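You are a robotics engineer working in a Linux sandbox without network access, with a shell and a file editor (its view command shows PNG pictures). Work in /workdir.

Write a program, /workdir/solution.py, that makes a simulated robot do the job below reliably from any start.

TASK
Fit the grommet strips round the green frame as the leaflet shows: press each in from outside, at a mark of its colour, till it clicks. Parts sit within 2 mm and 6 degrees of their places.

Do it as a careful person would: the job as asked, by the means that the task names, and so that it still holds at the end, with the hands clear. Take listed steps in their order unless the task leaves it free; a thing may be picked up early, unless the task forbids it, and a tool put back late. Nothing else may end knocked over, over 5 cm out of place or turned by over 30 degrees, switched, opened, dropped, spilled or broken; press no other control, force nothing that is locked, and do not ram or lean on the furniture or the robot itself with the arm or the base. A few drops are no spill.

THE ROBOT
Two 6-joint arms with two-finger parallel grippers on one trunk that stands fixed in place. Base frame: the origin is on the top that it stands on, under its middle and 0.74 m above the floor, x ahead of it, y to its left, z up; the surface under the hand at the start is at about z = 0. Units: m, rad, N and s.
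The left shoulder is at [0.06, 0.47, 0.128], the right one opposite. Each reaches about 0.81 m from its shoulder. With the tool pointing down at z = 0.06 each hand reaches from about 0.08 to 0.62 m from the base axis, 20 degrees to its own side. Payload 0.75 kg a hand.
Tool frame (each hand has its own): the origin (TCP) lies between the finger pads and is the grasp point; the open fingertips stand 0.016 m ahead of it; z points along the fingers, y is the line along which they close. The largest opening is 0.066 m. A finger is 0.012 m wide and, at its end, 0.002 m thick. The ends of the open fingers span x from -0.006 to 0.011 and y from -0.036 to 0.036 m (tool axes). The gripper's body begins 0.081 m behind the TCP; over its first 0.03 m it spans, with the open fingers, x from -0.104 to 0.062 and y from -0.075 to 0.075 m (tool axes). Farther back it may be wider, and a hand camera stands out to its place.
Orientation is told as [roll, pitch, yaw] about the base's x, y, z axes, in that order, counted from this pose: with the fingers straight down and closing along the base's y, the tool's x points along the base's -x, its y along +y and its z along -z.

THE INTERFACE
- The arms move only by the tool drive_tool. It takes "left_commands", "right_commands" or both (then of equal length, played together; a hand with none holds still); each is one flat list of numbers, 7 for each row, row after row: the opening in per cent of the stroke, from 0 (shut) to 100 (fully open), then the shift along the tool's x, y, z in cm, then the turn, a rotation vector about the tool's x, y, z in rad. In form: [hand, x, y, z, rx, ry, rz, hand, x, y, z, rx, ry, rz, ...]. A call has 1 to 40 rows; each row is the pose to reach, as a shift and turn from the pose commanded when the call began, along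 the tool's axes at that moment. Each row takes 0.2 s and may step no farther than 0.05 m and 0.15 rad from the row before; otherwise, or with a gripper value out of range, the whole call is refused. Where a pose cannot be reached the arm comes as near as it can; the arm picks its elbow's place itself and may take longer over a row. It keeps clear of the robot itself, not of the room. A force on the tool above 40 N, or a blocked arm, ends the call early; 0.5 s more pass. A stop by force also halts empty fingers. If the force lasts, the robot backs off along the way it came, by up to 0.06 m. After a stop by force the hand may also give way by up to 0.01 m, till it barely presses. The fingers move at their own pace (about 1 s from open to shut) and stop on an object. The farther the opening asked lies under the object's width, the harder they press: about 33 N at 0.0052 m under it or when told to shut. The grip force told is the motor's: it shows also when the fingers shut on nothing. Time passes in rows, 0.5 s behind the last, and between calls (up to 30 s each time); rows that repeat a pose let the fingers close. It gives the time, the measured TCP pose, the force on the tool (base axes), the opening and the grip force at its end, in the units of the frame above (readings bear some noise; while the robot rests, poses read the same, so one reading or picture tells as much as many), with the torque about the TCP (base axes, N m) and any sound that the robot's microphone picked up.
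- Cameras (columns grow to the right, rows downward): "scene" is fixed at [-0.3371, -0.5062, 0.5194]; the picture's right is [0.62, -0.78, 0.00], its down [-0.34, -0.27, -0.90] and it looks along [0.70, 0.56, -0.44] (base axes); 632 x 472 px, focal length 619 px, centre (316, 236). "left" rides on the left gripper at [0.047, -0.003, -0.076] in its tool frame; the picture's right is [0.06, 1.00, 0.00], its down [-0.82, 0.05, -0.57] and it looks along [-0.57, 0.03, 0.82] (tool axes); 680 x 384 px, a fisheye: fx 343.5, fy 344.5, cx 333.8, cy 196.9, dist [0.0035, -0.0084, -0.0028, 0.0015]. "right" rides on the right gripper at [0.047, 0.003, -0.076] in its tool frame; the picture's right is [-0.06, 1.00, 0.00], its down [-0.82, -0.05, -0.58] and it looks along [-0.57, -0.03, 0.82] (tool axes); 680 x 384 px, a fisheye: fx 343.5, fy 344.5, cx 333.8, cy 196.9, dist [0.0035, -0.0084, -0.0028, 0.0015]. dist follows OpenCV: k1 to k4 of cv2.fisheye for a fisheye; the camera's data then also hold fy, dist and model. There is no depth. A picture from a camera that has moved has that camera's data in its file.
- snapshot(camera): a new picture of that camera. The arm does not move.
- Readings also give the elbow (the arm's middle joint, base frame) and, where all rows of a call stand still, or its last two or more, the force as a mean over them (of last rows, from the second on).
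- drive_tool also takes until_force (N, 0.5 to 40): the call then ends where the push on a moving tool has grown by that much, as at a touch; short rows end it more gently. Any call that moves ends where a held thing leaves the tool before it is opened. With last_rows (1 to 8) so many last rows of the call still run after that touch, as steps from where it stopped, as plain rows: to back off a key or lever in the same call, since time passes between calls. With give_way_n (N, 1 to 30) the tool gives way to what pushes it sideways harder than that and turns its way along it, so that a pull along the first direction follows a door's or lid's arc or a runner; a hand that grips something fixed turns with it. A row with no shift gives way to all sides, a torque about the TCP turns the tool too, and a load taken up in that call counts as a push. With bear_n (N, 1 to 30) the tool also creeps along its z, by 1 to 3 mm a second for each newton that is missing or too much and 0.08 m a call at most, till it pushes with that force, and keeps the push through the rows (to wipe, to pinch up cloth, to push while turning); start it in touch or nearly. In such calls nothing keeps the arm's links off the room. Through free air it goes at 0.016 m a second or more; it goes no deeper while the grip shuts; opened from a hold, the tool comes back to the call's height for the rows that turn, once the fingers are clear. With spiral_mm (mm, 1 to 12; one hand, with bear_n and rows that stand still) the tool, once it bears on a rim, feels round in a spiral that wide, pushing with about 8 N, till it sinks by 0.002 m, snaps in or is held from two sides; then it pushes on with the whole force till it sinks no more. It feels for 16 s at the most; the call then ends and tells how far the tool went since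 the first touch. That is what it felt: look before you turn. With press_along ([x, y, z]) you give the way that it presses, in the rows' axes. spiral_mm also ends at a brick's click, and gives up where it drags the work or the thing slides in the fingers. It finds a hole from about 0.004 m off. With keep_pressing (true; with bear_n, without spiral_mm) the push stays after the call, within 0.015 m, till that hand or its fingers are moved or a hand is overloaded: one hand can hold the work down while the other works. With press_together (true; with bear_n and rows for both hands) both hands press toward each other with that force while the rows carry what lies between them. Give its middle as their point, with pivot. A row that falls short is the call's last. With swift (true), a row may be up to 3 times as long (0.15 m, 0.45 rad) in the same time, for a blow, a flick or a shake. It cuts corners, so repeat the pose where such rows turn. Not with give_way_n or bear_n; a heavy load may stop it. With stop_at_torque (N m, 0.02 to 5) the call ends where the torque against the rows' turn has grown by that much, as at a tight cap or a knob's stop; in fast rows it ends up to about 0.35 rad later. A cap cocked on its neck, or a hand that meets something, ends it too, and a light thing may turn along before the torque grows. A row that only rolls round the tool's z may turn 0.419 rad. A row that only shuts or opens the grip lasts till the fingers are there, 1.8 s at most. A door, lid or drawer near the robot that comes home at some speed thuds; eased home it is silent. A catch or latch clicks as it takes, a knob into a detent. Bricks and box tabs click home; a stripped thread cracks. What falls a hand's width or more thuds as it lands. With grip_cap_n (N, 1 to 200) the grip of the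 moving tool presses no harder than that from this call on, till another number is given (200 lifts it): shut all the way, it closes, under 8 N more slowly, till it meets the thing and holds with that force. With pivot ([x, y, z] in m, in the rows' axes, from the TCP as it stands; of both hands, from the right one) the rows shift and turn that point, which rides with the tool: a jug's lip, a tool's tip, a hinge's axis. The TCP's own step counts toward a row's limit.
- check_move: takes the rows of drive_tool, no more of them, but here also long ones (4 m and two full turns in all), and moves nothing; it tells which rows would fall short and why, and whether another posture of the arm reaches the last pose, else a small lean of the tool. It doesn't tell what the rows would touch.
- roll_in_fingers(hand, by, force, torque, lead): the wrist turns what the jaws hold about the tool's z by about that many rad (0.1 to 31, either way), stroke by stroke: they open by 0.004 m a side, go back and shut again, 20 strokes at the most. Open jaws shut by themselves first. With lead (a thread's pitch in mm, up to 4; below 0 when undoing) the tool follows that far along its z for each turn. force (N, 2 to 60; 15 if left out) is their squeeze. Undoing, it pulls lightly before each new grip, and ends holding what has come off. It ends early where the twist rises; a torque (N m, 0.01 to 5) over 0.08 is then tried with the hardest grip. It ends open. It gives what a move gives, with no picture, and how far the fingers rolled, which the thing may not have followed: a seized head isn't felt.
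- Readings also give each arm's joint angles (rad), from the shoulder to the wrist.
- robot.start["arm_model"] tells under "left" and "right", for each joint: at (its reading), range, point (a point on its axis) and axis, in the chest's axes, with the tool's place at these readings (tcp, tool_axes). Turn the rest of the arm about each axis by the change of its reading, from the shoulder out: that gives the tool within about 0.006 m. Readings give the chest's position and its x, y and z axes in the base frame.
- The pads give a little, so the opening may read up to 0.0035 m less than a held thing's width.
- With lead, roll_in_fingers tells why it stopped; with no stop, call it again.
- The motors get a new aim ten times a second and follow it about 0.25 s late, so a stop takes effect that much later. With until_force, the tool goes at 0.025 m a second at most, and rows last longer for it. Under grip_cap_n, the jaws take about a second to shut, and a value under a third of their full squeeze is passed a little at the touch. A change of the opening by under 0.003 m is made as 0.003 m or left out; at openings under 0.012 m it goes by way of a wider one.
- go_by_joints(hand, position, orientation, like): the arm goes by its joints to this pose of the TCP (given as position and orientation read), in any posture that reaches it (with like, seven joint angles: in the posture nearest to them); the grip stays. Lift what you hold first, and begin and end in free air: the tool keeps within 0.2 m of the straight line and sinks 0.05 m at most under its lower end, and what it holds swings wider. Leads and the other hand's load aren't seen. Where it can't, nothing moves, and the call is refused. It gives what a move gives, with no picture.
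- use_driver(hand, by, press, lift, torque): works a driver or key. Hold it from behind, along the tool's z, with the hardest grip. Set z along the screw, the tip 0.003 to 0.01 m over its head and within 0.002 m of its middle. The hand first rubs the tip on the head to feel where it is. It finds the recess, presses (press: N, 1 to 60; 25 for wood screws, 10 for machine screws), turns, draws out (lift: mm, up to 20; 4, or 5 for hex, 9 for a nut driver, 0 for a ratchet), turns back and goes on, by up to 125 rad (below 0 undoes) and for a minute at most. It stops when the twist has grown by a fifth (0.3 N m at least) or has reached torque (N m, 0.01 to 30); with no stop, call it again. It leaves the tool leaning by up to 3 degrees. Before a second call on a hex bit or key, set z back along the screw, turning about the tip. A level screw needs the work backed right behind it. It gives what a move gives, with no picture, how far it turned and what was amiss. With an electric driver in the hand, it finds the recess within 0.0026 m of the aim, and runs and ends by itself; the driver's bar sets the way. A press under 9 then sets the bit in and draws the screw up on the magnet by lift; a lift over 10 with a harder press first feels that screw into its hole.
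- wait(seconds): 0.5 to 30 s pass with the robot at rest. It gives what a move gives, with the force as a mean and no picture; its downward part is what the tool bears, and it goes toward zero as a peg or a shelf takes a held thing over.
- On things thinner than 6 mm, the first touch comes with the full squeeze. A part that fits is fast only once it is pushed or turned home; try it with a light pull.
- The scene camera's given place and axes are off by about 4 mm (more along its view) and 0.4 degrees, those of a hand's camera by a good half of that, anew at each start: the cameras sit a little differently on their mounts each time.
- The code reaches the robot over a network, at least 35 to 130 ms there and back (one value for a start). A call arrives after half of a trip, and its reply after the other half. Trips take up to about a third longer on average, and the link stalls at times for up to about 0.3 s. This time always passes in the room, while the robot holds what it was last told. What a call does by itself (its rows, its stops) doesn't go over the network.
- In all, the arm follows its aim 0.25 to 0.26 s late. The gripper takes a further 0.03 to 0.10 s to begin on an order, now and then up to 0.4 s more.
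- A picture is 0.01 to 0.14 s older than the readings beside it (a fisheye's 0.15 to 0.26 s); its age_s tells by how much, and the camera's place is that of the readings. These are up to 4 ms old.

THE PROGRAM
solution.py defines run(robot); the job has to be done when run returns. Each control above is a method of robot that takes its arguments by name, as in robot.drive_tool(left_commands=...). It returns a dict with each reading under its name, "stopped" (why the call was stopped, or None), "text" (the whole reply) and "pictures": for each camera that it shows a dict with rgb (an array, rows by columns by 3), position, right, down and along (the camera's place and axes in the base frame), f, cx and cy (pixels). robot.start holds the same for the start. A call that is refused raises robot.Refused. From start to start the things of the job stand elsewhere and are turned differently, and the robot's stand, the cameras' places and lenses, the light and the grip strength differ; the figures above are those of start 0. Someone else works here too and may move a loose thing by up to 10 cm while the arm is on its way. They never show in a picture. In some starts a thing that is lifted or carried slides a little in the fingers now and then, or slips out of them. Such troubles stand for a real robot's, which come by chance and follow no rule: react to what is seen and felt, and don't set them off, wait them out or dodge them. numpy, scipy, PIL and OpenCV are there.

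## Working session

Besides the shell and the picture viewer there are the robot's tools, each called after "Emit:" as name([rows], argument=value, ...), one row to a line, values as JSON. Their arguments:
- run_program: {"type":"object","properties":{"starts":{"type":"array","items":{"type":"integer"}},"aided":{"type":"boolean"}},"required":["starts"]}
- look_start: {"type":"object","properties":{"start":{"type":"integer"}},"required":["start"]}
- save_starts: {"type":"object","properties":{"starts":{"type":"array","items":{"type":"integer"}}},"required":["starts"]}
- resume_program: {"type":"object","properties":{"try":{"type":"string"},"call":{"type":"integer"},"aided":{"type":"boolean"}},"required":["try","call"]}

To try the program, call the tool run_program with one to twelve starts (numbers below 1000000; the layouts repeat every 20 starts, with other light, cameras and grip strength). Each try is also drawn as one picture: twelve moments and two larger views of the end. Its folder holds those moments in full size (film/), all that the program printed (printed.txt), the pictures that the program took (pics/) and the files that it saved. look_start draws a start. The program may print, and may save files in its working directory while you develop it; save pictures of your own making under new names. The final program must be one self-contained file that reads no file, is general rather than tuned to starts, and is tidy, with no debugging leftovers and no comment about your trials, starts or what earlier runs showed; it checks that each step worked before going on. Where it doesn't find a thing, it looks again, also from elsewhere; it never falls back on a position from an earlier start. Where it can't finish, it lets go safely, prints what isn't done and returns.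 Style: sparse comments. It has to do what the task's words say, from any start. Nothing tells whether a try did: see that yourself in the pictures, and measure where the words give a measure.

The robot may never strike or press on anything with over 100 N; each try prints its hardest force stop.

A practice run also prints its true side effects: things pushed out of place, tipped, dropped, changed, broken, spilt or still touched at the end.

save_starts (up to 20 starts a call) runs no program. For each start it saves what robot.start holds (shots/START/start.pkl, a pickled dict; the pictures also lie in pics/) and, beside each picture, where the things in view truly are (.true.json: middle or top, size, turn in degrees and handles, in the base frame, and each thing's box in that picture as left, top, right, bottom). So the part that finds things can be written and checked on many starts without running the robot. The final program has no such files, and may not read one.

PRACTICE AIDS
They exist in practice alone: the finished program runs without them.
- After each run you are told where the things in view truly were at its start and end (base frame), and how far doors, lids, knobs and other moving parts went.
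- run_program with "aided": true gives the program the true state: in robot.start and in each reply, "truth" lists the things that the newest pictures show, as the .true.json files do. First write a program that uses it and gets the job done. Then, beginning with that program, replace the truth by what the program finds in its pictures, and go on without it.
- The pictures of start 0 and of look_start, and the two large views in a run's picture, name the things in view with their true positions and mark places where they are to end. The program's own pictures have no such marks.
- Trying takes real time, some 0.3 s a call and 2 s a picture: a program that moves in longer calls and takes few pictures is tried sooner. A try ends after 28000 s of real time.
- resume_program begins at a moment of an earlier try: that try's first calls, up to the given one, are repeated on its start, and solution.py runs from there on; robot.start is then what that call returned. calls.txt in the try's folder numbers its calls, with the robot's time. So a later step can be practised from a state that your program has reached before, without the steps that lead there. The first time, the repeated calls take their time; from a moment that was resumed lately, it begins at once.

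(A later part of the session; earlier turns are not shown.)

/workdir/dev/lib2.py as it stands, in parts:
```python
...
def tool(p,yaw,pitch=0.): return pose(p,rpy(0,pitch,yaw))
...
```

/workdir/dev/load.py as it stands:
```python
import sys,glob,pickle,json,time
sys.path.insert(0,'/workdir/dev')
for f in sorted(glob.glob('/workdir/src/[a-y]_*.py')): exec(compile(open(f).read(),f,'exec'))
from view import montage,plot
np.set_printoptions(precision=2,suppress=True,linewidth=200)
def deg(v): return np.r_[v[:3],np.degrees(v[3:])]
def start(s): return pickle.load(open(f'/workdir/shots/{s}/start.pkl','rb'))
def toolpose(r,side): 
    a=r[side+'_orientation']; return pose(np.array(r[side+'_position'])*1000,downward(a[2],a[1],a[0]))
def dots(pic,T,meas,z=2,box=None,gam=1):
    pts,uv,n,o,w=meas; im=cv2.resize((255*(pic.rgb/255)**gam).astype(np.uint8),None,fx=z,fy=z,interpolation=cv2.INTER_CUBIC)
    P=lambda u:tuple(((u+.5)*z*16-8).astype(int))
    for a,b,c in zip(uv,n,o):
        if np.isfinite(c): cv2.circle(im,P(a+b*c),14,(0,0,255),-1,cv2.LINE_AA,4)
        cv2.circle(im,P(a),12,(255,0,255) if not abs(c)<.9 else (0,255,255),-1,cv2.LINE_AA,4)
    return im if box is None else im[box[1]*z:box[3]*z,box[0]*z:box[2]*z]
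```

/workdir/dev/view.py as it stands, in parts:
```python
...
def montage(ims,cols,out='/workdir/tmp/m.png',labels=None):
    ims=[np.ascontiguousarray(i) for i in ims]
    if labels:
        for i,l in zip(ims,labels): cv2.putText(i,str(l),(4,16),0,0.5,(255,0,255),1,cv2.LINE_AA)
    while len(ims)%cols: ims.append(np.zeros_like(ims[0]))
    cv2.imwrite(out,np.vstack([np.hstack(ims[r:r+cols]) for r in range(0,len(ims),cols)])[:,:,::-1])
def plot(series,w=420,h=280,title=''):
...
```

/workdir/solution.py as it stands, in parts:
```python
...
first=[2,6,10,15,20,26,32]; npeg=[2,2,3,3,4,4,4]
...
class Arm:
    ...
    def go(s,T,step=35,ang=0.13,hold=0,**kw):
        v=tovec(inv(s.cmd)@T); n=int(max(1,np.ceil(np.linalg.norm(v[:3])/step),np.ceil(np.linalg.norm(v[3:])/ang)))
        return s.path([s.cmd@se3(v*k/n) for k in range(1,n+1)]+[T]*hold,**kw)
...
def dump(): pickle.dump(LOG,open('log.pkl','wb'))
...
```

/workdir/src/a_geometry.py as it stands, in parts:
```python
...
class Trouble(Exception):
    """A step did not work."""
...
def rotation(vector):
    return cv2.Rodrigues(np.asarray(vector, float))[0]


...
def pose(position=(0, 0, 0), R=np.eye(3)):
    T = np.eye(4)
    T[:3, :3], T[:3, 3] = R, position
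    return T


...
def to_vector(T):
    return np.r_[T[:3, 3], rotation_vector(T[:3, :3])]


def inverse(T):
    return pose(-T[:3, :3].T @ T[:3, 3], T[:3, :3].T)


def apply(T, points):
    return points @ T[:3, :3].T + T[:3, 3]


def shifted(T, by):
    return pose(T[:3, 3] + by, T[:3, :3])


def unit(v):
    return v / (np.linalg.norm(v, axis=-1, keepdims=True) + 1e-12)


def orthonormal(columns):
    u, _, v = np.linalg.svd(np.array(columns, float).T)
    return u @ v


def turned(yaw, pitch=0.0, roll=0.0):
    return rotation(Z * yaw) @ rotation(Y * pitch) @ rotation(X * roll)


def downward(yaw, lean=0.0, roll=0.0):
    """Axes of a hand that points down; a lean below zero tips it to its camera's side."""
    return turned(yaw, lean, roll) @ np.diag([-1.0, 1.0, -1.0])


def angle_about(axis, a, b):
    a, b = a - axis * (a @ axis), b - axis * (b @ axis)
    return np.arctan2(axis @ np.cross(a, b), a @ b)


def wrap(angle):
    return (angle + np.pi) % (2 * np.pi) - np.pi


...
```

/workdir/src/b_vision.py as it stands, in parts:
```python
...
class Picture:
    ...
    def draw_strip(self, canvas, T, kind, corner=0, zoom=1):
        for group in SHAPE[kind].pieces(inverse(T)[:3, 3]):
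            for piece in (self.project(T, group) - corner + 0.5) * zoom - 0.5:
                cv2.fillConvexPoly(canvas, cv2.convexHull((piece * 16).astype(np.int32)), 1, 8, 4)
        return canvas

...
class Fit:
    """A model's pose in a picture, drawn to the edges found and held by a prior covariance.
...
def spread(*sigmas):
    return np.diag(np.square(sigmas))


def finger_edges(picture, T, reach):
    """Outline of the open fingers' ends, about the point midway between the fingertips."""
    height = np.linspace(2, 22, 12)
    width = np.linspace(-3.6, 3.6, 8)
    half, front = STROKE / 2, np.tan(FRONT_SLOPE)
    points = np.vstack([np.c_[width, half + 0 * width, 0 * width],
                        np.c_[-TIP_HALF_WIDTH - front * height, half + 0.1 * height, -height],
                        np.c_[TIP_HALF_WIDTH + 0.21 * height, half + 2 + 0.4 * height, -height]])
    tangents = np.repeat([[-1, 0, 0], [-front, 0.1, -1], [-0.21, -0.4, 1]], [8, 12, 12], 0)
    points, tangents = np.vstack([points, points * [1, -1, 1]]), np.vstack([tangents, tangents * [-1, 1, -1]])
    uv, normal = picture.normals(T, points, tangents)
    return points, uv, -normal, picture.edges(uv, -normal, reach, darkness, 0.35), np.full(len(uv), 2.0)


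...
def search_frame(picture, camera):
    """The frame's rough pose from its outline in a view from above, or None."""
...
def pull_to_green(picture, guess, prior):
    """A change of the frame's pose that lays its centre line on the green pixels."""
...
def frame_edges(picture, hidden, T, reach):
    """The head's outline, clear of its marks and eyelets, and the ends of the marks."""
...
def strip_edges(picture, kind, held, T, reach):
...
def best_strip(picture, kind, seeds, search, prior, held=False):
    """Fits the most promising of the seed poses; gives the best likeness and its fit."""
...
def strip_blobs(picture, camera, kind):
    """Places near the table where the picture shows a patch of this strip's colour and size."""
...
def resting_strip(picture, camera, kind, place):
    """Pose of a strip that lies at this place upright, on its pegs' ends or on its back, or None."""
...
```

View /workdir/tmp/m.png

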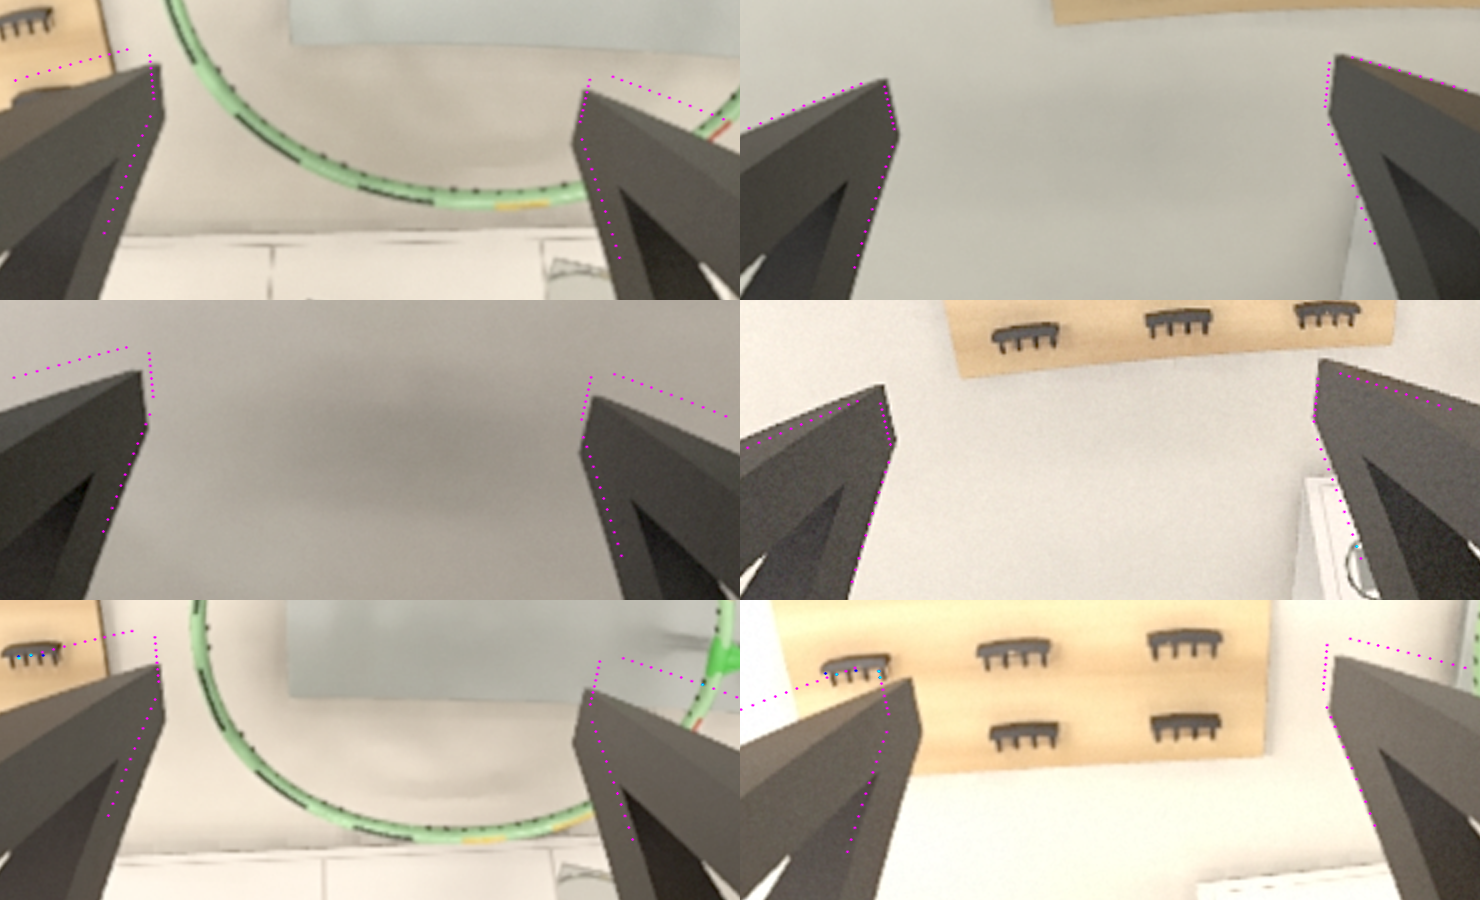

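```bash
cd /workdir/dev; sed -i 's/return points, uv, -normal, picture.edges(uv, -normal, reach, darkness, 0.35)/return points, uv, normal, picture.edges(uv, normal, reach, darkness, 0.35)/' ../src/b_vision.py
cat > t20.py <<'E'
from load import *
from scipy.optimize import least_squares
def model(v):
    hw,front,rear,rec,th,out=v
    height = np.linspace(2, 22, 12); width = np.linspace(-3.6, 3.6, 8); half=33
    points = np.vstack([np.c_[width, half + 0 * width, 0 * width],np.c_[-hw - front * height, half + rec * height, -height],np.c_[hw + rear * height, half + th + out * height, -height]])
    return np.vstack([points, points * [1, -1, 1]])
A=[];D=[]
for s in range(20):
    st=start(s)
    for side in('left','right'):
        p=Picture(st['pictures'][side]); g=inverse(p.read_pose)@toolpose(st,side)@pose([5.3,0,15.2])
        f=Fit(p,g,spread(3,3,3,.005,.005,.005),lambda T,r:finger_edges(p,T,r),(22,12,6,3,2))
        print(s,side[0],deg(f.change),f.count,end=' | ' if side=='left' else '\n'); A.append(f.change)
        D.append((p,f.pose,finger_edges(p,f.pose,3)))
print(np.mean(A,0),np.std(A,0))
R=np.array([d[2][3] for d in D]); print(np.nanmedian(R,0).reshape(2,-1)); print(np.nanmedian(np.abs(R)))
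E
python3 t20.py
```

```text
0 l [-4.39  0.56  3.35 -0.04  0.02  0.33] 59 | 0 r [-0.18  0.68  0.1  -0.06  0.05 -0.  ] 64
1 l [-3.73  0.38  1.44  0.08  0.03  0.04] 62 | 1 r [-1.42 -0.72  0.75 -0.    0.09 -0.23] 64
2 l [-6.41 -2.6   2.63  0.08  0.    0.07] 64 | 2 r [-0.12 -0.47 -1.35 -0.05 -0.01 -0.12] 59
3 l [ 1.65 -1.06  1.51  0.03  0.03  0.09] 60 | 3 r [-0.88  1.17 -1.32  0.05  0.08 -0.17] 64
4 l [-3.05  2.95  1.58 -0.02 -0.04  0.22] 60 | 4 r [-5.96 -0.49  5.02 -0.01  0.01 -0.09] 62
5 l [ 1.13 -2.9  -1.4   0.05 -0.05  0.24] 58 | 5 r [-1.1   0.35  0.96 -0.05 -0.02 -0.06] 64
6 l [-2.95 -0.34 -3.    0.03 -0.03  0.13] 64 | 6 r [-2.3  -1.1   2.64  0.02 -0.08 -0.02] 64
7 l [-0.7  -3.09  2.18  0.06  0.02  0.14] 63 | 7 r [-3.86  0.87  0.3   0.07 -0.02 -0.21] 64
8 l [ 0.7   0.99 -3.48  0.17  0.05 -0.04] 63 | 8 r [-4.71 -1.6   1.21  0.04 -0.02 -0.19] 64
9 l [-0.83 -0.89  0.19  0.02 -0.04  0.26] 63 | 9 r [ 0.56  0.27  0.95  0.03  0.07 -0.35] 64
10 l [-4.47 -0.36  2.77 -0.01 -0.08  0.28] 64 | 10 r [ 1.51 -1.79 -4.15 -0.15 -0.04  0.13] 64
11 l [-3.48  1.51  0.56  0.02  0.04  0.17] 63 | 11 r [-0.47  1.23  0.29  0.04  0.02 -0.22] 61
12 l [-2.89  0.55  0.27  0.08 -0.    0.17] 63 | 12 r [-5.28  1.77  0.52  0.04 -0.15 -0.21] 64
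13 l [-3.64 -0.83  1.31  0.02  0.03  0.2 ] 64 | 13 r [-1.48  0.16  1.63 -0.12  0.01 -0.05] 64
14 l [-1.27 -1.28 -3.02 -0.01  0.03  0.29] 62 | 14 r [-3.08 -0.21  5.4   0.09  0.09 -0.16] 62
15 l [-2.72  0.19 -0.25 -0.11  0.03  0.25] 62 | 15 r [-0.85 -0.67  3.05 -0.07  0.11 -0.01] 64
16 l [-4.24  0.88  4.07 -0.03  0.14  0.12] 64 | 16 r [-3.64  2.82  5.96 -0.14  0.03  0.05] 63
17 l [-3.02  1.2   3.    0.17  0.03 -0.1 ] 63 | 17 r [-3.8  -2.01  0.96 -0.17 -0.    0.08] 63
18 l [-2.98  1.53  3.13 -0.04  0.02  0.3 ] 64 | 18 r [-3.29 -1.15 -1.27  0.05  0.03 -0.13] 64
19 l [-0.8   2.39 -3.03  0.21  0.08 -0.15] 62 | 19 r [ 1.89  1.37  2.34 -0.13 -0.    0.09] 64
[-2.16  0.01  0.94  0.    0.    0.  ] [2.1  1.44 2.36 0.   0.   0.  ]
[[ 0.07  0.06  0.06 -0.   -0.02 -0.02 -0.08 -0.06  0.11  0.07  0.06  0.02  0.03 -0.02 -0.02 -0.   -0.02 -0.07 -0.07 -0.03 -0.05  0.02  0.04 -0.02  0.01  0.05 -0.03 -0.04 -0.01 -0.01 -0.02 -0.05]
 [ 0.02  0.03  0.01 -0.03  0.   -0.02 -0.05 -0.04  0.01  0.    0.04 -0.01  0.03  0.06  0.02 -0.01  0.02 -0.04  0.03 -0.02 -0.01  0.05  0.05  0.04  0.05  0.04 -0.02 -0.01 -0.03 -0.02 -0.03 -0.06]]
0.1009364128112793
```

```bash
cd /workdir/src; cat > c_chain.py <<'E'
# ---------------------------------------------------------------- kinematics

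class Chain:
    """Waist, shoulder, elbow and a wrist whose three axes meet."""

    joints = [0, 1, 3, 4, 5, 6]

    def __init__(self, start, side):
        model = start["arm_model"][side]
        chest = pose(np.array(start["chest position"]) * 1000, orthonormal(start["chest axes"]))
        self.home = np.array(model["at"])[self.joints]
        self.limits = np.array(model["range"])[self.joints]
        self.points = apply(chest, np.array(model["point"])[self.joints] * 1000)
        self.axes = unit(np.array(model["axis"])[self.joints]) @ chest[:3, :3].T
        self.tool = chest @ pose(np.array(model["tcp"]) * 1000, orthonormal(model["tool_axes"]))
        self.shoulder, self.elbow, self.wrist = self.points[[1, 2, 4]]
        self.wrist_in_tool = apply(inverse(self.tool), self.wrist)

    def links(self, q):
        T, links = np.eye(4), []
        for axis, point, angle in zip(self.axes, self.points, q - self.home):
            R = rotation(axis * angle)
            T = T @ pose(point - R @ point, R)
            links.append(T)
        return links

    def forward(self, q):
        return self.links(q)[-1] @ self.tool

    def stretch(self, T):
        return np.linalg.norm(apply(T, self.wrist_in_tool) - self.shoulder)

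    def inverse(self, T):
        return self.closed_form(T @ inverse(self.forward(self.closed_form(T))) @ T)

    def closed_form(self, T):
        a, change = self.axes, np.zeros(6)
        wrist = apply(T, self.wrist_in_tool) - self.shoulder
        upper, fore = self.elbow - self.shoulder, self.wrist - self.elbow
        change[0] = angle_about(a[0], upper + fore, wrist)
        bend = angle_about(a[2], upper, fore)
        cos = (wrist @ wrist - upper @ upper - fore @ fore) / (2 * np.linalg.norm(upper) * np.linalg.norm(fore))
        change[2] = np.sign(bend) * np.arccos(np.clip(cos, -1, 1)) - bend
        waist, elbow = rotation(a[0] * change[0]), rotation(a[2] * change[2])
        change[1] = angle_about(a[1], upper + elbow @ fore, waist.T @ wrist)
        R = (waist @ rotation(a[1] * change[1]) @ elbow).T @ T[:3, :3] @ self.tool[:3, :3].T
        bend = angle_about(a[4], a[3], a[5])
        change[4] = np.sign(bend) * np.arccos(np.clip(a[3] @ R @ a[5], -1, 1)) - bend
        pitch = rotation(a[4] * change[4])
        change[3] = angle_about(a[3], pitch @ a[5], R @ a[5])
        change[5] = angle_about(a[5], a[4], (rotation(a[3] * change[3]) @ pitch).T @ R @ a[4])
        return wrap(self.home + change)

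    def load(self, q):
        """The weight's moment about each joint, roughly, in N m."""
        links = self.links(q)
        masses = ((1, (self.shoulder + self.elbow) / 2, 0.8), (2, (self.elbow + self.wrist) / 2, 0.7),
                  (5, apply(self.tool, np.array([0, 0, -130.0])), 1.0))
        moments = np.zeros(6)
        for j, (T, axis, point) in enumerate(zip(links, self.axes, self.points)):
            arm = sum(mass * (apply(links[i], centre) - apply(T, point)) for i, centre, mass in masses if i >= j)
            moments[j] = -0.0098 * (T[:3, :3] @ axis) @ np.cross(arm, Z)
        return moments


E
cd ../dev; cat > t21.py <<'E'
from load import *
st=start(0); C={s:Chain(st,s) for s in('left','right')}
for s in C:
    T=toolpose(st,s); q=C[s].inverse(T); print(q,st[s+'_joint angles'],to_vector(inverse(C[s].forward(q))@T)*1000,C[s].load(q))
t=time.time()
for i in range(200): C['left'].inverse(T)
print((time.time()-t)/200)
t=time.time()
for i in range(200): C['left'].load(q)
print((time.time()-t)/200)
rows=[]
for run in('004','005','006','012'):
    prev={}
    for e in pickle.load(open(f'../runs/{run}_start0/log.pkl','rb')):
        if e[0]!='move': continue
        s=e[1]; T=e[2].copy(); r=e[-1]
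        if np.abs(T[:3,3]).max()<2: T[:3,3]*=1000
        qc=C[s].inverse(T); qm=C[s].inverse(toolpose(r,s))
        if s in prev and 'out of reach' not in r['text'] and C[s].stretch(T)<595: rows.append((qc-qm,qm-prev[s],C[s].load(qm),s=='left'))
        prev[s]=qm
U,D,L,S=[np.array(x) for x in zip(*rows)]
ims=[]
for j in range(6):
    ims.append(plot([(L[m,j] if j in(1,2,4) else np.arange(len(U))[m],U[m,j]*1000) for m in(D[:,j]>.02,D[:,j]<-.02)],title='j%d'%j))
montage(ims,3)
E
python3 t21.py
```

```text
[0.96 0.61 0.61 0.   1.94 0.95] [0.956, 0.614, 0.0, 0.613, 0.002, 1.939, 0.951] [ 0.  0. -0. -0.  0. -0.] [ 0.    8.28  3.72 -0.   -0.02 -0.  ]
[0.44 0.07 1.43 0.   1.66 0.43] [0.436, 0.073, 0.0, 1.433, 0.0, 1.656, 0.433] [ 0. -0.  0.  0.  0.  0.] [ 0.    5.62  3.95 -0.   -0.02  0.  ]
0.0009111559391021728
0.0004393303394317627Traceback (most recent call last):
  File "/workdir/dev/t21.py", line 17, in <module>
    if np.abs(T[:3,3]).max()<2: T[:3,3]*=1000
              ~^^^^^^
IndexError: too many indices for array: array is 1-dimensional, but 2 were indexed
```

View /workdir/tmp/m.png

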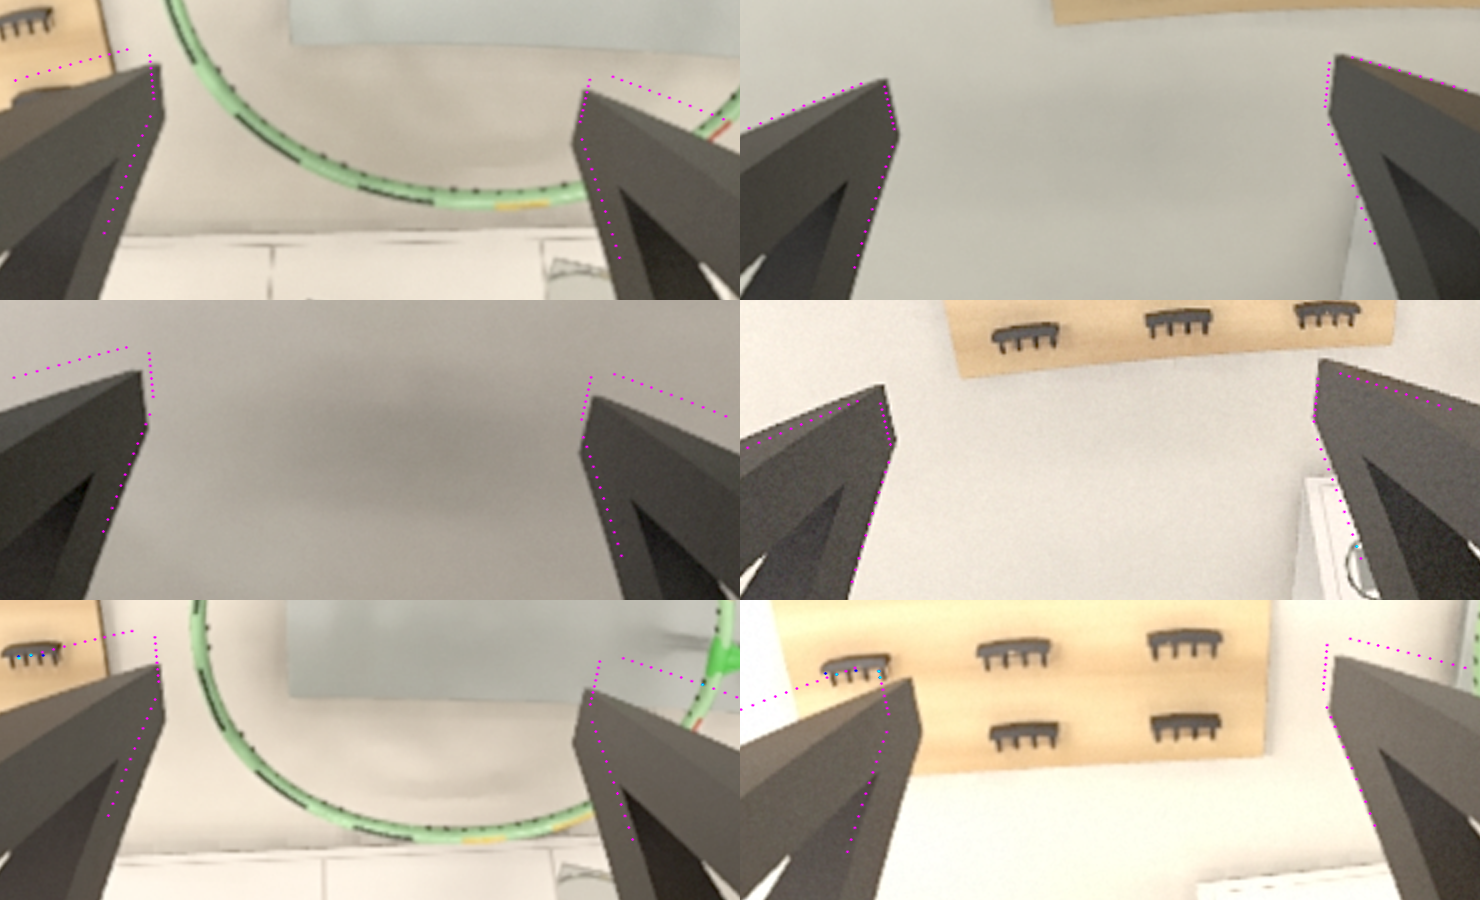

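```bash
cd /workdir/src; cat > d_arm.py <<'E'
# ---------------------------------------------------------------- the arms

class Belief:
    """Kalman filter on where the frame is and on how each arm differs from its readings."""

    OFFSET, LOCAL, SAG, MOUNT = slice(0, 6), slice(6, 12), slice(12, 14), slice(14, 17)
    LOCAL_SIGMA = np.array([1.2, 1.5, 2.0, 4.0, 4.0, 4.0]) * 1e-3
    FRAME = slice(34, 37)

    def __init__(self):
        arm = np.r_[0.015, 0.02, 0.025, 0.045, 0.045, 0.045, self.LOCAL_SIGMA, 0.002, 0.002, 1.5, 1.5, 2.5]
        self.state = np.zeros(37)
        self.covariance = spread(*arm, *arm, 0, 0, 0)

    def frame(self, state=None):
        x, y, yaw = (self.state if state is None else state)[self.FRAME]
        return pose([x, y, FRAME_HEIGHT], turned(yaw))

    def place_frame(self, T):
        self.state[self.FRAME] = T[0, 3], T[1, 3], angle_about(Z, X, T[:3, 0])
        self.covariance[self.FRAME] = self.covariance[:, self.FRAME] = 0
        self.loosen_frame(30)

    def loosen_frame(self, mm):
        self.covariance[self.FRAME, self.FRAME] += spread(mm, mm, mm / 250)

    def forget_local(self, first, moved):
        """The part of an arm's error that the model leaves out fades as the arm moves on."""
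        keep = 0.97 * np.exp(-np.linalg.norm(moved * [4, 4, 3, 1, 1, 0.7]))
        rows = np.arange(first + self.LOCAL.start, first + self.LOCAL.stop)
        self.state[rows] *= keep
        self.covariance[rows] *= keep
        self.covariance[:, rows] *= keep
        self.covariance[rows, rows] += (1 - keep ** 2) * self.LOCAL_SIGMA ** 2

    def slope(self, view):
        back = inverse(view(self.state))
        return np.array([to_vector(back @ view(self.state + d)) / 1e-4 for d in np.eye(37) * 1e-4]).T

    def absorb(self, view, slope, fit):
        cross = self.covariance @ slope.T
        prior = slope @ cross
        for _ in range(3):
            self.state = self.state + cross @ np.linalg.solve(prior, to_vector(inverse(view(self.state)) @ fit.pose))
        self.covariance -= cross @ np.linalg.solve(np.eye(6) + fit.information @ prior, fit.information) @ cross.T
        self.covariance = (self.covariance + self.covariance.T) / 2


class Arm:
    """One arm. Goals are true poses of the point midway between the fingertips, in tool axes."""

    TRAVEL_HEIGHT = FRAME_HEIGHT + 45
    TIP = pose([3, 0, 16])

    def __init__(self, robot, side, belief):
        self.robot, self.side, self.belief = robot, side, belief
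        self.first = 0 if side == "left" else 17
        self.chain = Chain(robot.start, side)
        self.reply = robot.start
        self.aim = self.read_tool()
        self.opening = STROKE
        self.read_mount = inverse(self.aim) @ Picture(robot.start["pictures"][side]).read_pose
        self.tip_in_camera = inverse(self.read_mount) @ self.TIP
        self.last_looked = self.joints()
        self.load, self.held = None, None
        self.parked = False
        self.clicked = False

    def read_tool(self):
        roll, pitch, yaw = self.reply[self.side + "_orientation"]
        return pose(np.array(self.reply[self.side + "_position"]) * 1000, downward(yaw, pitch, roll))

    def joints(self):
        return self.chain.inverse(self.read_tool())

    def width(self):
        return self.reply[self.side + "_gripper_width"] * 1000

    def errors(self, moments, state=None):
        """What has to be added to the joints' readings, and the fingertips' pose on the tool."""
        own = (self.belief.state if state is None else state)[self.first:self.first + 17]
        change = own[Belief.OFFSET] + own[Belief.LOCAL]
        change[1:3] += own[Belief.SAG] * (moments[1:3] - [7.0, 3.8])
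        return change, shifted(self.TIP, own[Belief.MOUNT])

    def tip(self, q=None, moments=None, state=None):
        q = self.joints() if q is None else q
        change, tip = self.errors(self.chain.moments(q) if moments is None else moments, state)
        return self.chain.forward(q + change) @ tip

    def solve(self, goal, bend=0.26):
        """Joint readings that put the fingertips at the goal, or None if it is out of reach."""
        true = self.chain.inverse(goal @ inverse(self.errors(np.zeros(6))[1]))
        q = true - self.errors(self.chain.moments(true))[0]
        q = wrap(true - self.errors(self.chain.moments(q))[0])
        free = (q > self.chain.limits[:, 0] + 0.04) & (q < self.chain.limits[:, 1] - 0.04)
        bent = min(q[2], true[2] + 0.08) > self.chain.straight + bend
        return q if free.all() and bent and abs(q[3]) < 1.5 and q[4] > 0.2 else None

    def reach(self, goal, leeway=0):
        """Like solve, but the goal may move toward the shoulder by up to the leeway."""
        inward = unit((self.chain.shoulder - goal[:3, 3]) * [1, 1, 0])
        for distance in np.arange(0, leeway + 1, 4):
            q = self.solve(shifted(goal, inward * distance))
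            if q is not None:
                return q
        raise Trouble(f"the {self.side} arm cannot reach its goal")

    def play(self, q):
        """How far each joint trails its command for friction."""
        moments = self.chain.moments(q)
        return np.array([4.0, 1.7 * abs(moments[1]), 5.0, 2.0, 1.2, 4.0]) * 1e-3

    def drive(self, aims, step=30.0, hold=1):
        """Commands the joints through these aims, with at most `step` to a row."""
        q, poses = self.chain.inverse(self.aim), []
        for aim in aims:
            move = to_vector(inverse(self.chain.forward(q)) @ self.chain.forward(aim))
            rows = int(max(np.linalg.norm(move[:3]) / step, np.linalg.norm(move[3:]) / 0.125,
                           np.abs(aim - q).max() / 0.125)) + 1
            poses += [self.chain.forward(q + (aim - q) * (i + 1) / rows) for i in range(rows)]
            q = aim
        self.parked = False
        self.send(poses + poses[-1:] * hold)

    def send(self, poses):
        while poses:
            rows = []
            while poses and len(rows) < 7 * 40:
                move = to_vector(inverse(self.aim) @ poses[0])
                if np.linalg.norm(move[3:]) > 2.6:
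                    break
                rows += [self.opening / STROKE * 100, *move[:3] / 10, *move[3:]]
                last = poses.pop(0)
            self.reply = self.robot.drive_tool(**{self.side + "_commands": [float(v) for v in rows]})
            self.aim = last
            self.clicked |= any(word in str(self.reply.get("heard")) for word in ("snap", "click"))
            if self.reply["stopped"]:
                self.aim = self.read_tool()
                raise Trouble(self.reply["stopped"])

    def grip(self, opening):
        self.opening = opening
        self.send([self.aim] * 5)

    def follow(self, path, trim=0.0, step=30.0):
        """Moves the joints through the path, taking up their play at every turn."""
        q, sides, aims = self.joints(), np.zeros(6), []
        for goal in path:
            ahead = np.where(np.abs(goal - q) > 1e-3, np.sign(goal - q), sides)
            if (ahead != sides).any():
                aims.append(q + ahead * self.play(q) + trim)
            aims.append(goal + ahead * self.play(goal) + trim)
            q, sides = goal, ahead
        self.drive(aims, step)

    def vertical(self, T, heights):
        """Joint path over the pose; above the frame it may give way toward the shoulder."""
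        return [self.reach(shifted(T, Z * (z - T[2, 3])), 200 if z > FRAME_HEIGHT + 30 else 8) for z in heights]

    def lift(self, height):
        here = self.tip()
        if here[2, 3] < height - 3:
            self.follow(self.vertical(here, steps(here[2, 3], height)))

    def travel(self, goal, height=TRAVEL_HEIGHT):
        """Up, across and down."""
        here = self.tip()
        start, end = max(height, here[2, 3]), max(height, goal[2, 3])
        up = self.vertical(here, steps(here[2, 3], start))
        down = self.vertical(goal, np.r_[end, steps(end, goal[2, 3])])
        a, b = self.tip(up[-1])[:3, 3], self.tip(down[0])[:3, 3]
        across = []
        for part in steps(0, 1, 1 / (1 + max(np.linalg.norm(b - a) / 60, np.abs(down[0] - up[-1]).max() / 0.5)))[:-1]:
            q = up[-1] + (down[0] - up[-1]) * part
            straight = self.solve(pose(a + (b - a) * part, self.tip(q)[:3, :3]))
            across.append(straight if straight is not None and np.abs(straight - q).max() < 0.8 else q)
        self.follow(up + across + down)

    def park(self):
        if not self.parked:
            inward = -np.sign(self.chain.shoulder[1])
            self.travel(pose(self.chain.shoulder * [1, 1, 0] + [230, 150 * inward, 190], downward(0.3 * inward)))
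            self.parked = True

    def picture(self):
        """A new picture, and the camera's true pose as a function of the belief's state."""
        picture = Picture(self.robot.snapshot(camera=self.side)["pictures"][self.side])
        q = self.chain.inverse(picture.read_pose @ inverse(self.read_mount))
        self.belief.forget_local(self.first, q - self.last_looked)
        self.last_looked, moments = q, self.chain.moments(q)
        return picture, lambda state=None: self.tip(q, moments, state) @ inverse(self.tip_in_camera)

    def find_fingertips(self):
        picture, _ = self.picture()
        fit = Fit(picture, inverse(self.read_mount) @ self.TIP, spread(3, 3, 3, 0.005, 0.005, 0.005),
                  lambda T, reach: finger_edges(picture, T, reach), (22, 12, 6, 3, 2))
        if fit.share > 0.8:
            self.tip_in_camera = fit.pose
        return fit.share > 0.8


def steps(start, end, size=25.0):
    return np.linspace(start, end, int(abs(end - start) / size) + 2)[1:]


class Approach:
    """Comes to a goal again and again from the same side, and learns how far the joints fall short."""

    def __init__(self, arm, goal, way, distance):
        self.arm, self.way = arm, way
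        end = arm.reach(goal)
        run = end - arm.reach(shifted(goal, -way * distance), 8)
        self.sides = np.where(run < 0, -1.0, 1.0)
        self.run = self.sides * np.maximum(np.abs(run), arm.play(end) + 0.003)
        self.trim, self.shortfall, self.passes = np.zeros(6), np.zeros(6), 0

    def come(self, goal):
        self.trim = self.trim + self.shortfall * (1.0 if self.passes < 3 else 0.6)
        end = self.arm.reach(goal)
        self.arm.follow([end - self.run, end], self.trim, step=6.0)
        self.shortfall = np.clip(end - self.arm.joints(), -0.03, 0.03)
        self.passes += 1

    def miss(self, goal, points, tip=None):
        """How far these points of the hand are off the line of approach; along it counts a quarter."""
        off = apply(self.arm.tip() if tip is None else tip, points) - apply(goal, points)
        return np.linalg.norm(off - 0.75 * np.outer(off @ self.way, self.way), axis=1).max()

    def settle(self, goal, tolerance, points=np.zeros((1, 3)), passes=5):
        for _ in range(passes):
            if self.passes and self.miss(goal, points) < tolerance:
                break
            self.come(goal)

    def advance(self, goal):
        end = self.arm.reach(goal)
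        self.arm.drive([end + self.sides * self.arm.play(end) + self.trim], step=3.0)


E
python3 - <<'E'
s=open('c_chain.py').read()
s=s.replace("def load(self, q):","def moments(self, q):")
s=s.replace('''        self.wrist_in_tool = apply(inverse(self.tool), self.wrist)
''','''        self.wrist_in_tool = apply(inverse(self.tool), self.wrist)
        self.straight = self.home[2] - angle_about(self.axes[2], self.elbow - self.shoulder, self.wrist - self.elbow)
''')
s=s.replace('''    def stretch(self, T):
        return np.linalg.norm(apply(T, self.wrist_in_tool) - self.shoulder)

''','')
a=s.index("        masses = ("); 
s=s[:a]+'''        centres = [apply(links[1], (self.shoulder + self.elbow) / 2), apply(links[2], (self.elbow + self.wrist) / 2),
                   apply(links[5] @ self.tool, -130 * Z)]
        out = np.cross(links[0][:3, :3] @ self.axes[1], Z)
        upper, fore, hand = np.array(centres) @ out
        shoulder, elbow = self.shoulder @ out, apply(links[1], self.elbow) @ out
        return 0.0098 * np.abs([0.8 * upper + 0.7 * fore + hand - 2.5 * shoulder, 0.7 * fore + hand - 1.7 * elbow])


'''
s=s.replace("The weight's moment about each joint, roughly, in N m.","The weight's moment about shoulder and elbow, roughly, in N m.")
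open('c_chain.py','w').write(s)
s=open('d_arm.py').read()
s=s.replace("(moments[1:3] - [7.0, 3.8])","(moments - [7.0, 3.8])").replace("self.errors(np.zeros(6))[1]","self.errors(np.zeros(2))[1]")
s=s.replace('''        moments = self.chain.moments(q)
        return np.array([4.0, 1.7 * abs(moments[1]), 5.0''','''        return np.array([4.0, 1.7 * self.chain.moments(q)[0], 5.0''')
open('d_arm.py','w').write(s)
E
cat > e_job.py <<'E'
# ---------------------------------------------------------------- grips

def hand_points():
    """Points on the fingers (before they open), the gripper's body and the camera."""
    fingers = [(x, side * (2 + 0.45 * h), -h) for h in np.arange(0, 97, 8.0) for side in (1, -1)
               for x in np.linspace(-5 - 0.37 * h, 5 + 0.21 * h, 4)]
    body = [(x, y, z) for x in np.linspace(-107, 59, 12) for y in np.linspace(-75, 75, 11) for z in (-97, -127)]
    camera = [(x, y, z) for x, z in ((35, -95), (55, -80), (75, -105)) for y in (-20, 0, 20)]
    return np.array(fingers), np.array(body + camera, float)


FINGERS, BODY = hand_points()


def grip_in_strip(kind, lean):
    """The fingertips on an upright strip's ends, their front edges level with its inner face."""
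    R = downward(0, lean)
    z = -3.4 + 2 * TIP_HALF_WIDTH * max(0.0, np.sin(-lean))
    corner = np.array([SHAPE[kind].sag + 0.3 + z * np.tan(FRONT_SLOPE + lean), 0, z])
    return pose(corner + TIP_HALF_WIDTH * R[:, 0], R)


def attitude(strip):
    """Heading of the strip, and how far its pegs point below that."""
    ahead = unit(np.cross(strip[:3, 1], Z))
    return angle_about(Z, X, ahead), np.arctan2(-strip[2, 0], strip[:3, 0] @ ahead)


def both_ways_up(strip):
    return sorted((strip, strip @ pose(R=turned(0, 0, np.pi))), key=lambda T: abs(attitude(T)[1]))


def underside(strip, kind):
    return apply(strip, SHAPE[kind].corners)[:, 2].min()


def fingertip_corners(tip):
    return apply(tip, np.outer([-1, 1], X) * TIP_HALF_WIDTH)


def grip_on(strip, kind, lean):
    """The hand's pose on a resting strip; the lean is counted from the strip's own upright."""
    pitch = attitude(strip)[1]
    tip = strip @ grip_in_strip(kind, lean if abs(pitch) < 0.7 else 0.0)
    if abs(pitch) >= 0.7:
        tip = pose(apply(strip, X * (SHAPE[kind].sag - THICKNESS / 2)), strip[:3, :3] @ downward(0, lean))
        low = min(fingertip_corners(tip), key=lambda corner: corner[2])
        tip = shifted(tip, tip[:3, 3] - low)
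        return shifted(tip, Z * (underside(strip, kind) + 0.5 - fingertip_corners(tip)[:, 2].min()))
    return shifted(tip, Z * max(0.0, underside(strip, kind) + 1.3 - fingertip_corners(tip)[:, 2].min()))


def lean_of(held):
    """The hand's lean against a strip, from the strip's pose in the hand."""
    return np.arctan2(-held[2, 0], -held[2, 2])


def free_depth(held, kind):
    """How near its seat the strip can go before the fingers meet the frame, and if they hold it well."""
    corners = fingertip_corners(inverse(held))
    slope = np.tan(FRONT_SLOPE + np.clip(lean_of(held), -1, 1))
    front = corners[0, 0] + (3.0 - corners[0, 2]) * slope - SHAPE[kind].sag
    return max(2.3, front), corners[:, 2].min() < 2.0 and -4.0 < front < 4.6


# ---------------------------------------------------------------- the job

class Strip:
    def __init__(self, kind, where):
        self.kind, self.pose = kind, where


class Job:
    LEANS = (-0.15, -0.25, -0.05, 0.05, 0.15, 0.22, 0.29, 0.36, 0.43, 0.5)
    NUDGES = ((0, 0), (0, 0), (0, 0.7), (0, -0.7), (0, 1.4), (0, -1.4), (0.7, 0), (-0.7, 0))

    def __init__(self, robot):
        self.belief = Belief()
        self.left, self.right = self.arms = [Arm(robot, side, self.belief) for side in ("left", "right")]
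        self.loose, self.board, self.entered = [], [], []
        self.relay = None

    def use(self, arm):
        for other in self.arms:
            if other is not arm:
                other.park()

    def seat(self, k):
        return self.belief.frame() @ RING.seat(k)

    # Room round the hand.

    def room(self, tip, opening, fingers=True):
        """Distance from the frame, its vise, the leaflet behind it, the robot's stand and the table."""
        spread_out = FINGERS + np.outer(np.sign(FINGERS[:, 1]), Y) * opening / 2
        body = apply(tip, BODY)
        world = np.vstack([body, apply(tip, spread_out)]) if fingers else body
        local = apply(inverse(self.belief.frame()), world)
        x, y, z = local.T
        return min(RING.distance(local).min() - 5,
                   np.where(y > 120, np.hypot(x, z) - 5, 99).min(),
                   np.max([np.abs(x) - 50, np.abs(y - 220) - 40, z - 15], 0).min(),
                   np.maximum(205 + 0.45 * z - x, -300 - y).min(),
                   np.hypot(world[:, 0], world[:, 1]).min() - 55,
                   body[:, 2].min() - 15)

    def can_descend(self, arm, tip, opening, margin=6):
        heights = np.arange(0, Arm.TRAVEL_HEIGHT - tip[2, 3], 16)
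        return (all(self.room(shifted(tip, Z * h), opening) > margin for h in heights)
                and all(arm.solve(shifted(tip, Z * h), 0.36) is not None for h in (0, 100)))

    # Looking.

    def look(self, arm, need_frame=False):
        """Takes a picture and learns from it what it shows of the frame and of a held strip."""
        picture, camera = arm.picture()
        if arm.load:
            self.see_held(arm, picture)
        if not self.see_frame(arm, picture, camera, need_frame) and need_frame:
            raise Trouble("the frame is not seen where it was")
        return picture, camera()

    def see_frame(self, arm, picture, camera, insist):
        def view(state):
            return inverse(camera(state)) @ self.belief.frame(state)

        guess = view(self.belief.state)
        hidden = np.zeros_like(picture.fingers)
        for kind, k in self.entered:
            picture.draw_strip(hidden, guess @ RING.seat(k) @ pose(-X), kind)
        if arm.load:
            picture.draw_strip(hidden, arm.tip_in_camera @ arm.held, arm.load.kind)
        hidden = cv2.dilate(hidden, np.ones((7, 7))) | picture.fingers
        if len(frame_edges(picture, hidden, guess, 2)[0]) < 70:
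            return False
        slope = self.belief.slope(view)
        for slack in (0, 4) if insist else (0,):
            self.belief.loosen_frame(slack)
            prior = slope @ self.belief.covariance @ slope.T
            vague = np.trace(prior[:3, :3]) > 9
            fit = Fit(picture, guess, prior, lambda T, reach: frame_edges(picture, hidden, T, reach),
                      (7, 5, 3, 2, 2) if vague else (5, 3, 2),
                      pull_to_green(picture, guess, prior) if vague else np.zeros(6))
            if fit.count > 50 and fit.share > 0.7 and fit.change @ np.linalg.solve(prior, fit.change) < 40:
                self.belief.absorb(view, slope, fit)
                return True
        return False

    def see_held(self, arm, picture):
        kind, guess = arm.load.kind, arm.tip_in_camera @ arm.held
        prior = spread(1.5, 0.5, 1.5, 0.015, 0.08, 0.015)
        fit = Fit(picture, guess, prior, lambda T, reach: strip_edges(picture, kind, True, T, reach), (4, 3, 2, 2))
        if fit.share < 0.7:
            seeds = [guess @ pose(R=turned(0, pitch)) for pitch in np.arange(-0.6, 0.61, 0.15)]
            fit = max(fit, best_strip(picture, kind, seeds, 22, prior, True)[1], key=lambda f: f.share)
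        if fit.share < 0.4:
            raise Trouble("the strip is not seen between the fingers")
        arm.held = inverse(arm.tip_in_camera) @ fit.pose

    def see_strips(self, picture, camera, kinds, near=None):
        """Loose strips in the picture; with `near`, only the one nearest to that place."""
        to_frame, found = inverse(self.belief.frame()), []
        for kind in kinds:
            places = strip_blobs(picture, camera, kind)
            if near is not None:
                places = sorted((p for p in places if np.linalg.norm(p - near) < 130),
                                key=lambda p: np.linalg.norm(p - near))
            for place in places:
                sight = camera[:3, 3] + np.outer(np.linspace(0, 1, 60), place - camera[:3, 3])
                if RING.distance(apply(to_frame, sight)).min() < 8:
                    continue
                where = resting_strip(picture, camera, kind, place)
                if where is not None:
                    found.append(Strip(kind, where))
                    if near is not None:
                        break
        return found

    def note(self, strips):
        for strip in strips:
            self.loose = [other for other in self.loose if other.kind != strip.kind
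                          or np.linalg.norm((other.pose - strip.pose)[:2, 3]) > 16] + [strip]

    def view_from(self, arm, x, y, z, yaw):
        self.use(arm)
        arm.travel(pose([x, y, z], downward(yaw)))

    def find_frame(self):
        views = [(self.left, 320, 110, 0), (self.left, 260, 200, -0.5), (self.right, 320, -90, 0.8),
                 (self.left, 400, 200, -0.5), (self.right, 340, -250, 0)]
        for arm, x, y, yaw in views:
            self.view_from(arm, x, y, 235, yaw)
            picture, camera = arm.picture()
            frame = search_frame(picture, camera())
            if frame is not None:
                self.belief.place_frame(frame)
                if self.see_frame(arm, picture, camera, True):
                    return
        raise Trouble("the frame was not found")

    def learn_arm(self, arm, places):
        """Looks at the frame from over these places, so that the arm's errors become known."""
        self.use(arm)
        seen, fingertips = 0, False
        for k, height in places:
            seat = self.seat(k)
            arm.travel(seat @ pose([-10, 0, height], downward(0, -0.15)))
            fingertips = fingertips or arm.find_fingertips()
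            picture, camera = arm.picture()
            seen += self.see_frame(arm, picture, camera, False)
        if seen < 2 or not fingertips:
            raise Trouble(f"the {arm.side} camera does not make out the frame and the fingers")

    def survey(self, kinds, enough):
        """Looks the table over, view by view, until enough strips are known."""
        views = [(self.right, 250, -230, 0), (self.right, 370, -230, 0), (self.right, 190, -90, 0.3),
                 (self.right, 350, -70, 0.3), (self.left, 290, 110, -0.3), (self.left, 390, 130, -0.3),
                 (self.left, 170, 120, -0.3), (self.right, 330, -380, 0), (self.right, 470, -300, 0),
                 (self.right, 190, -250, -0.5), (self.left, 330, 230, -1.6), (self.right, 300, -90, 1.6)]
        for arm, x, y, yaw in views:
            self.view_from(arm, x, y, 150, yaw)
            self.note(self.see_strips(*self.look(arm), kinds))
            if sum(strip.kind in kinds for strip in self.loose) >= enough:
                return

    # Planning.

    def insertion_fits(self, arm, held, k, bend):
        poses = [self.seat(k) @ pose([x, 0, z]) @ inverse(held) for x, z in ((-26, 26), (-26, 0), (0, 0))]
        return all(arm.solve(T, bend) is not None and self.room(T, 0, False) > 0 for T in poses)

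    def ways_to_insert(self, kind, k):
        """Arms and leans that serve this place, the best first."""
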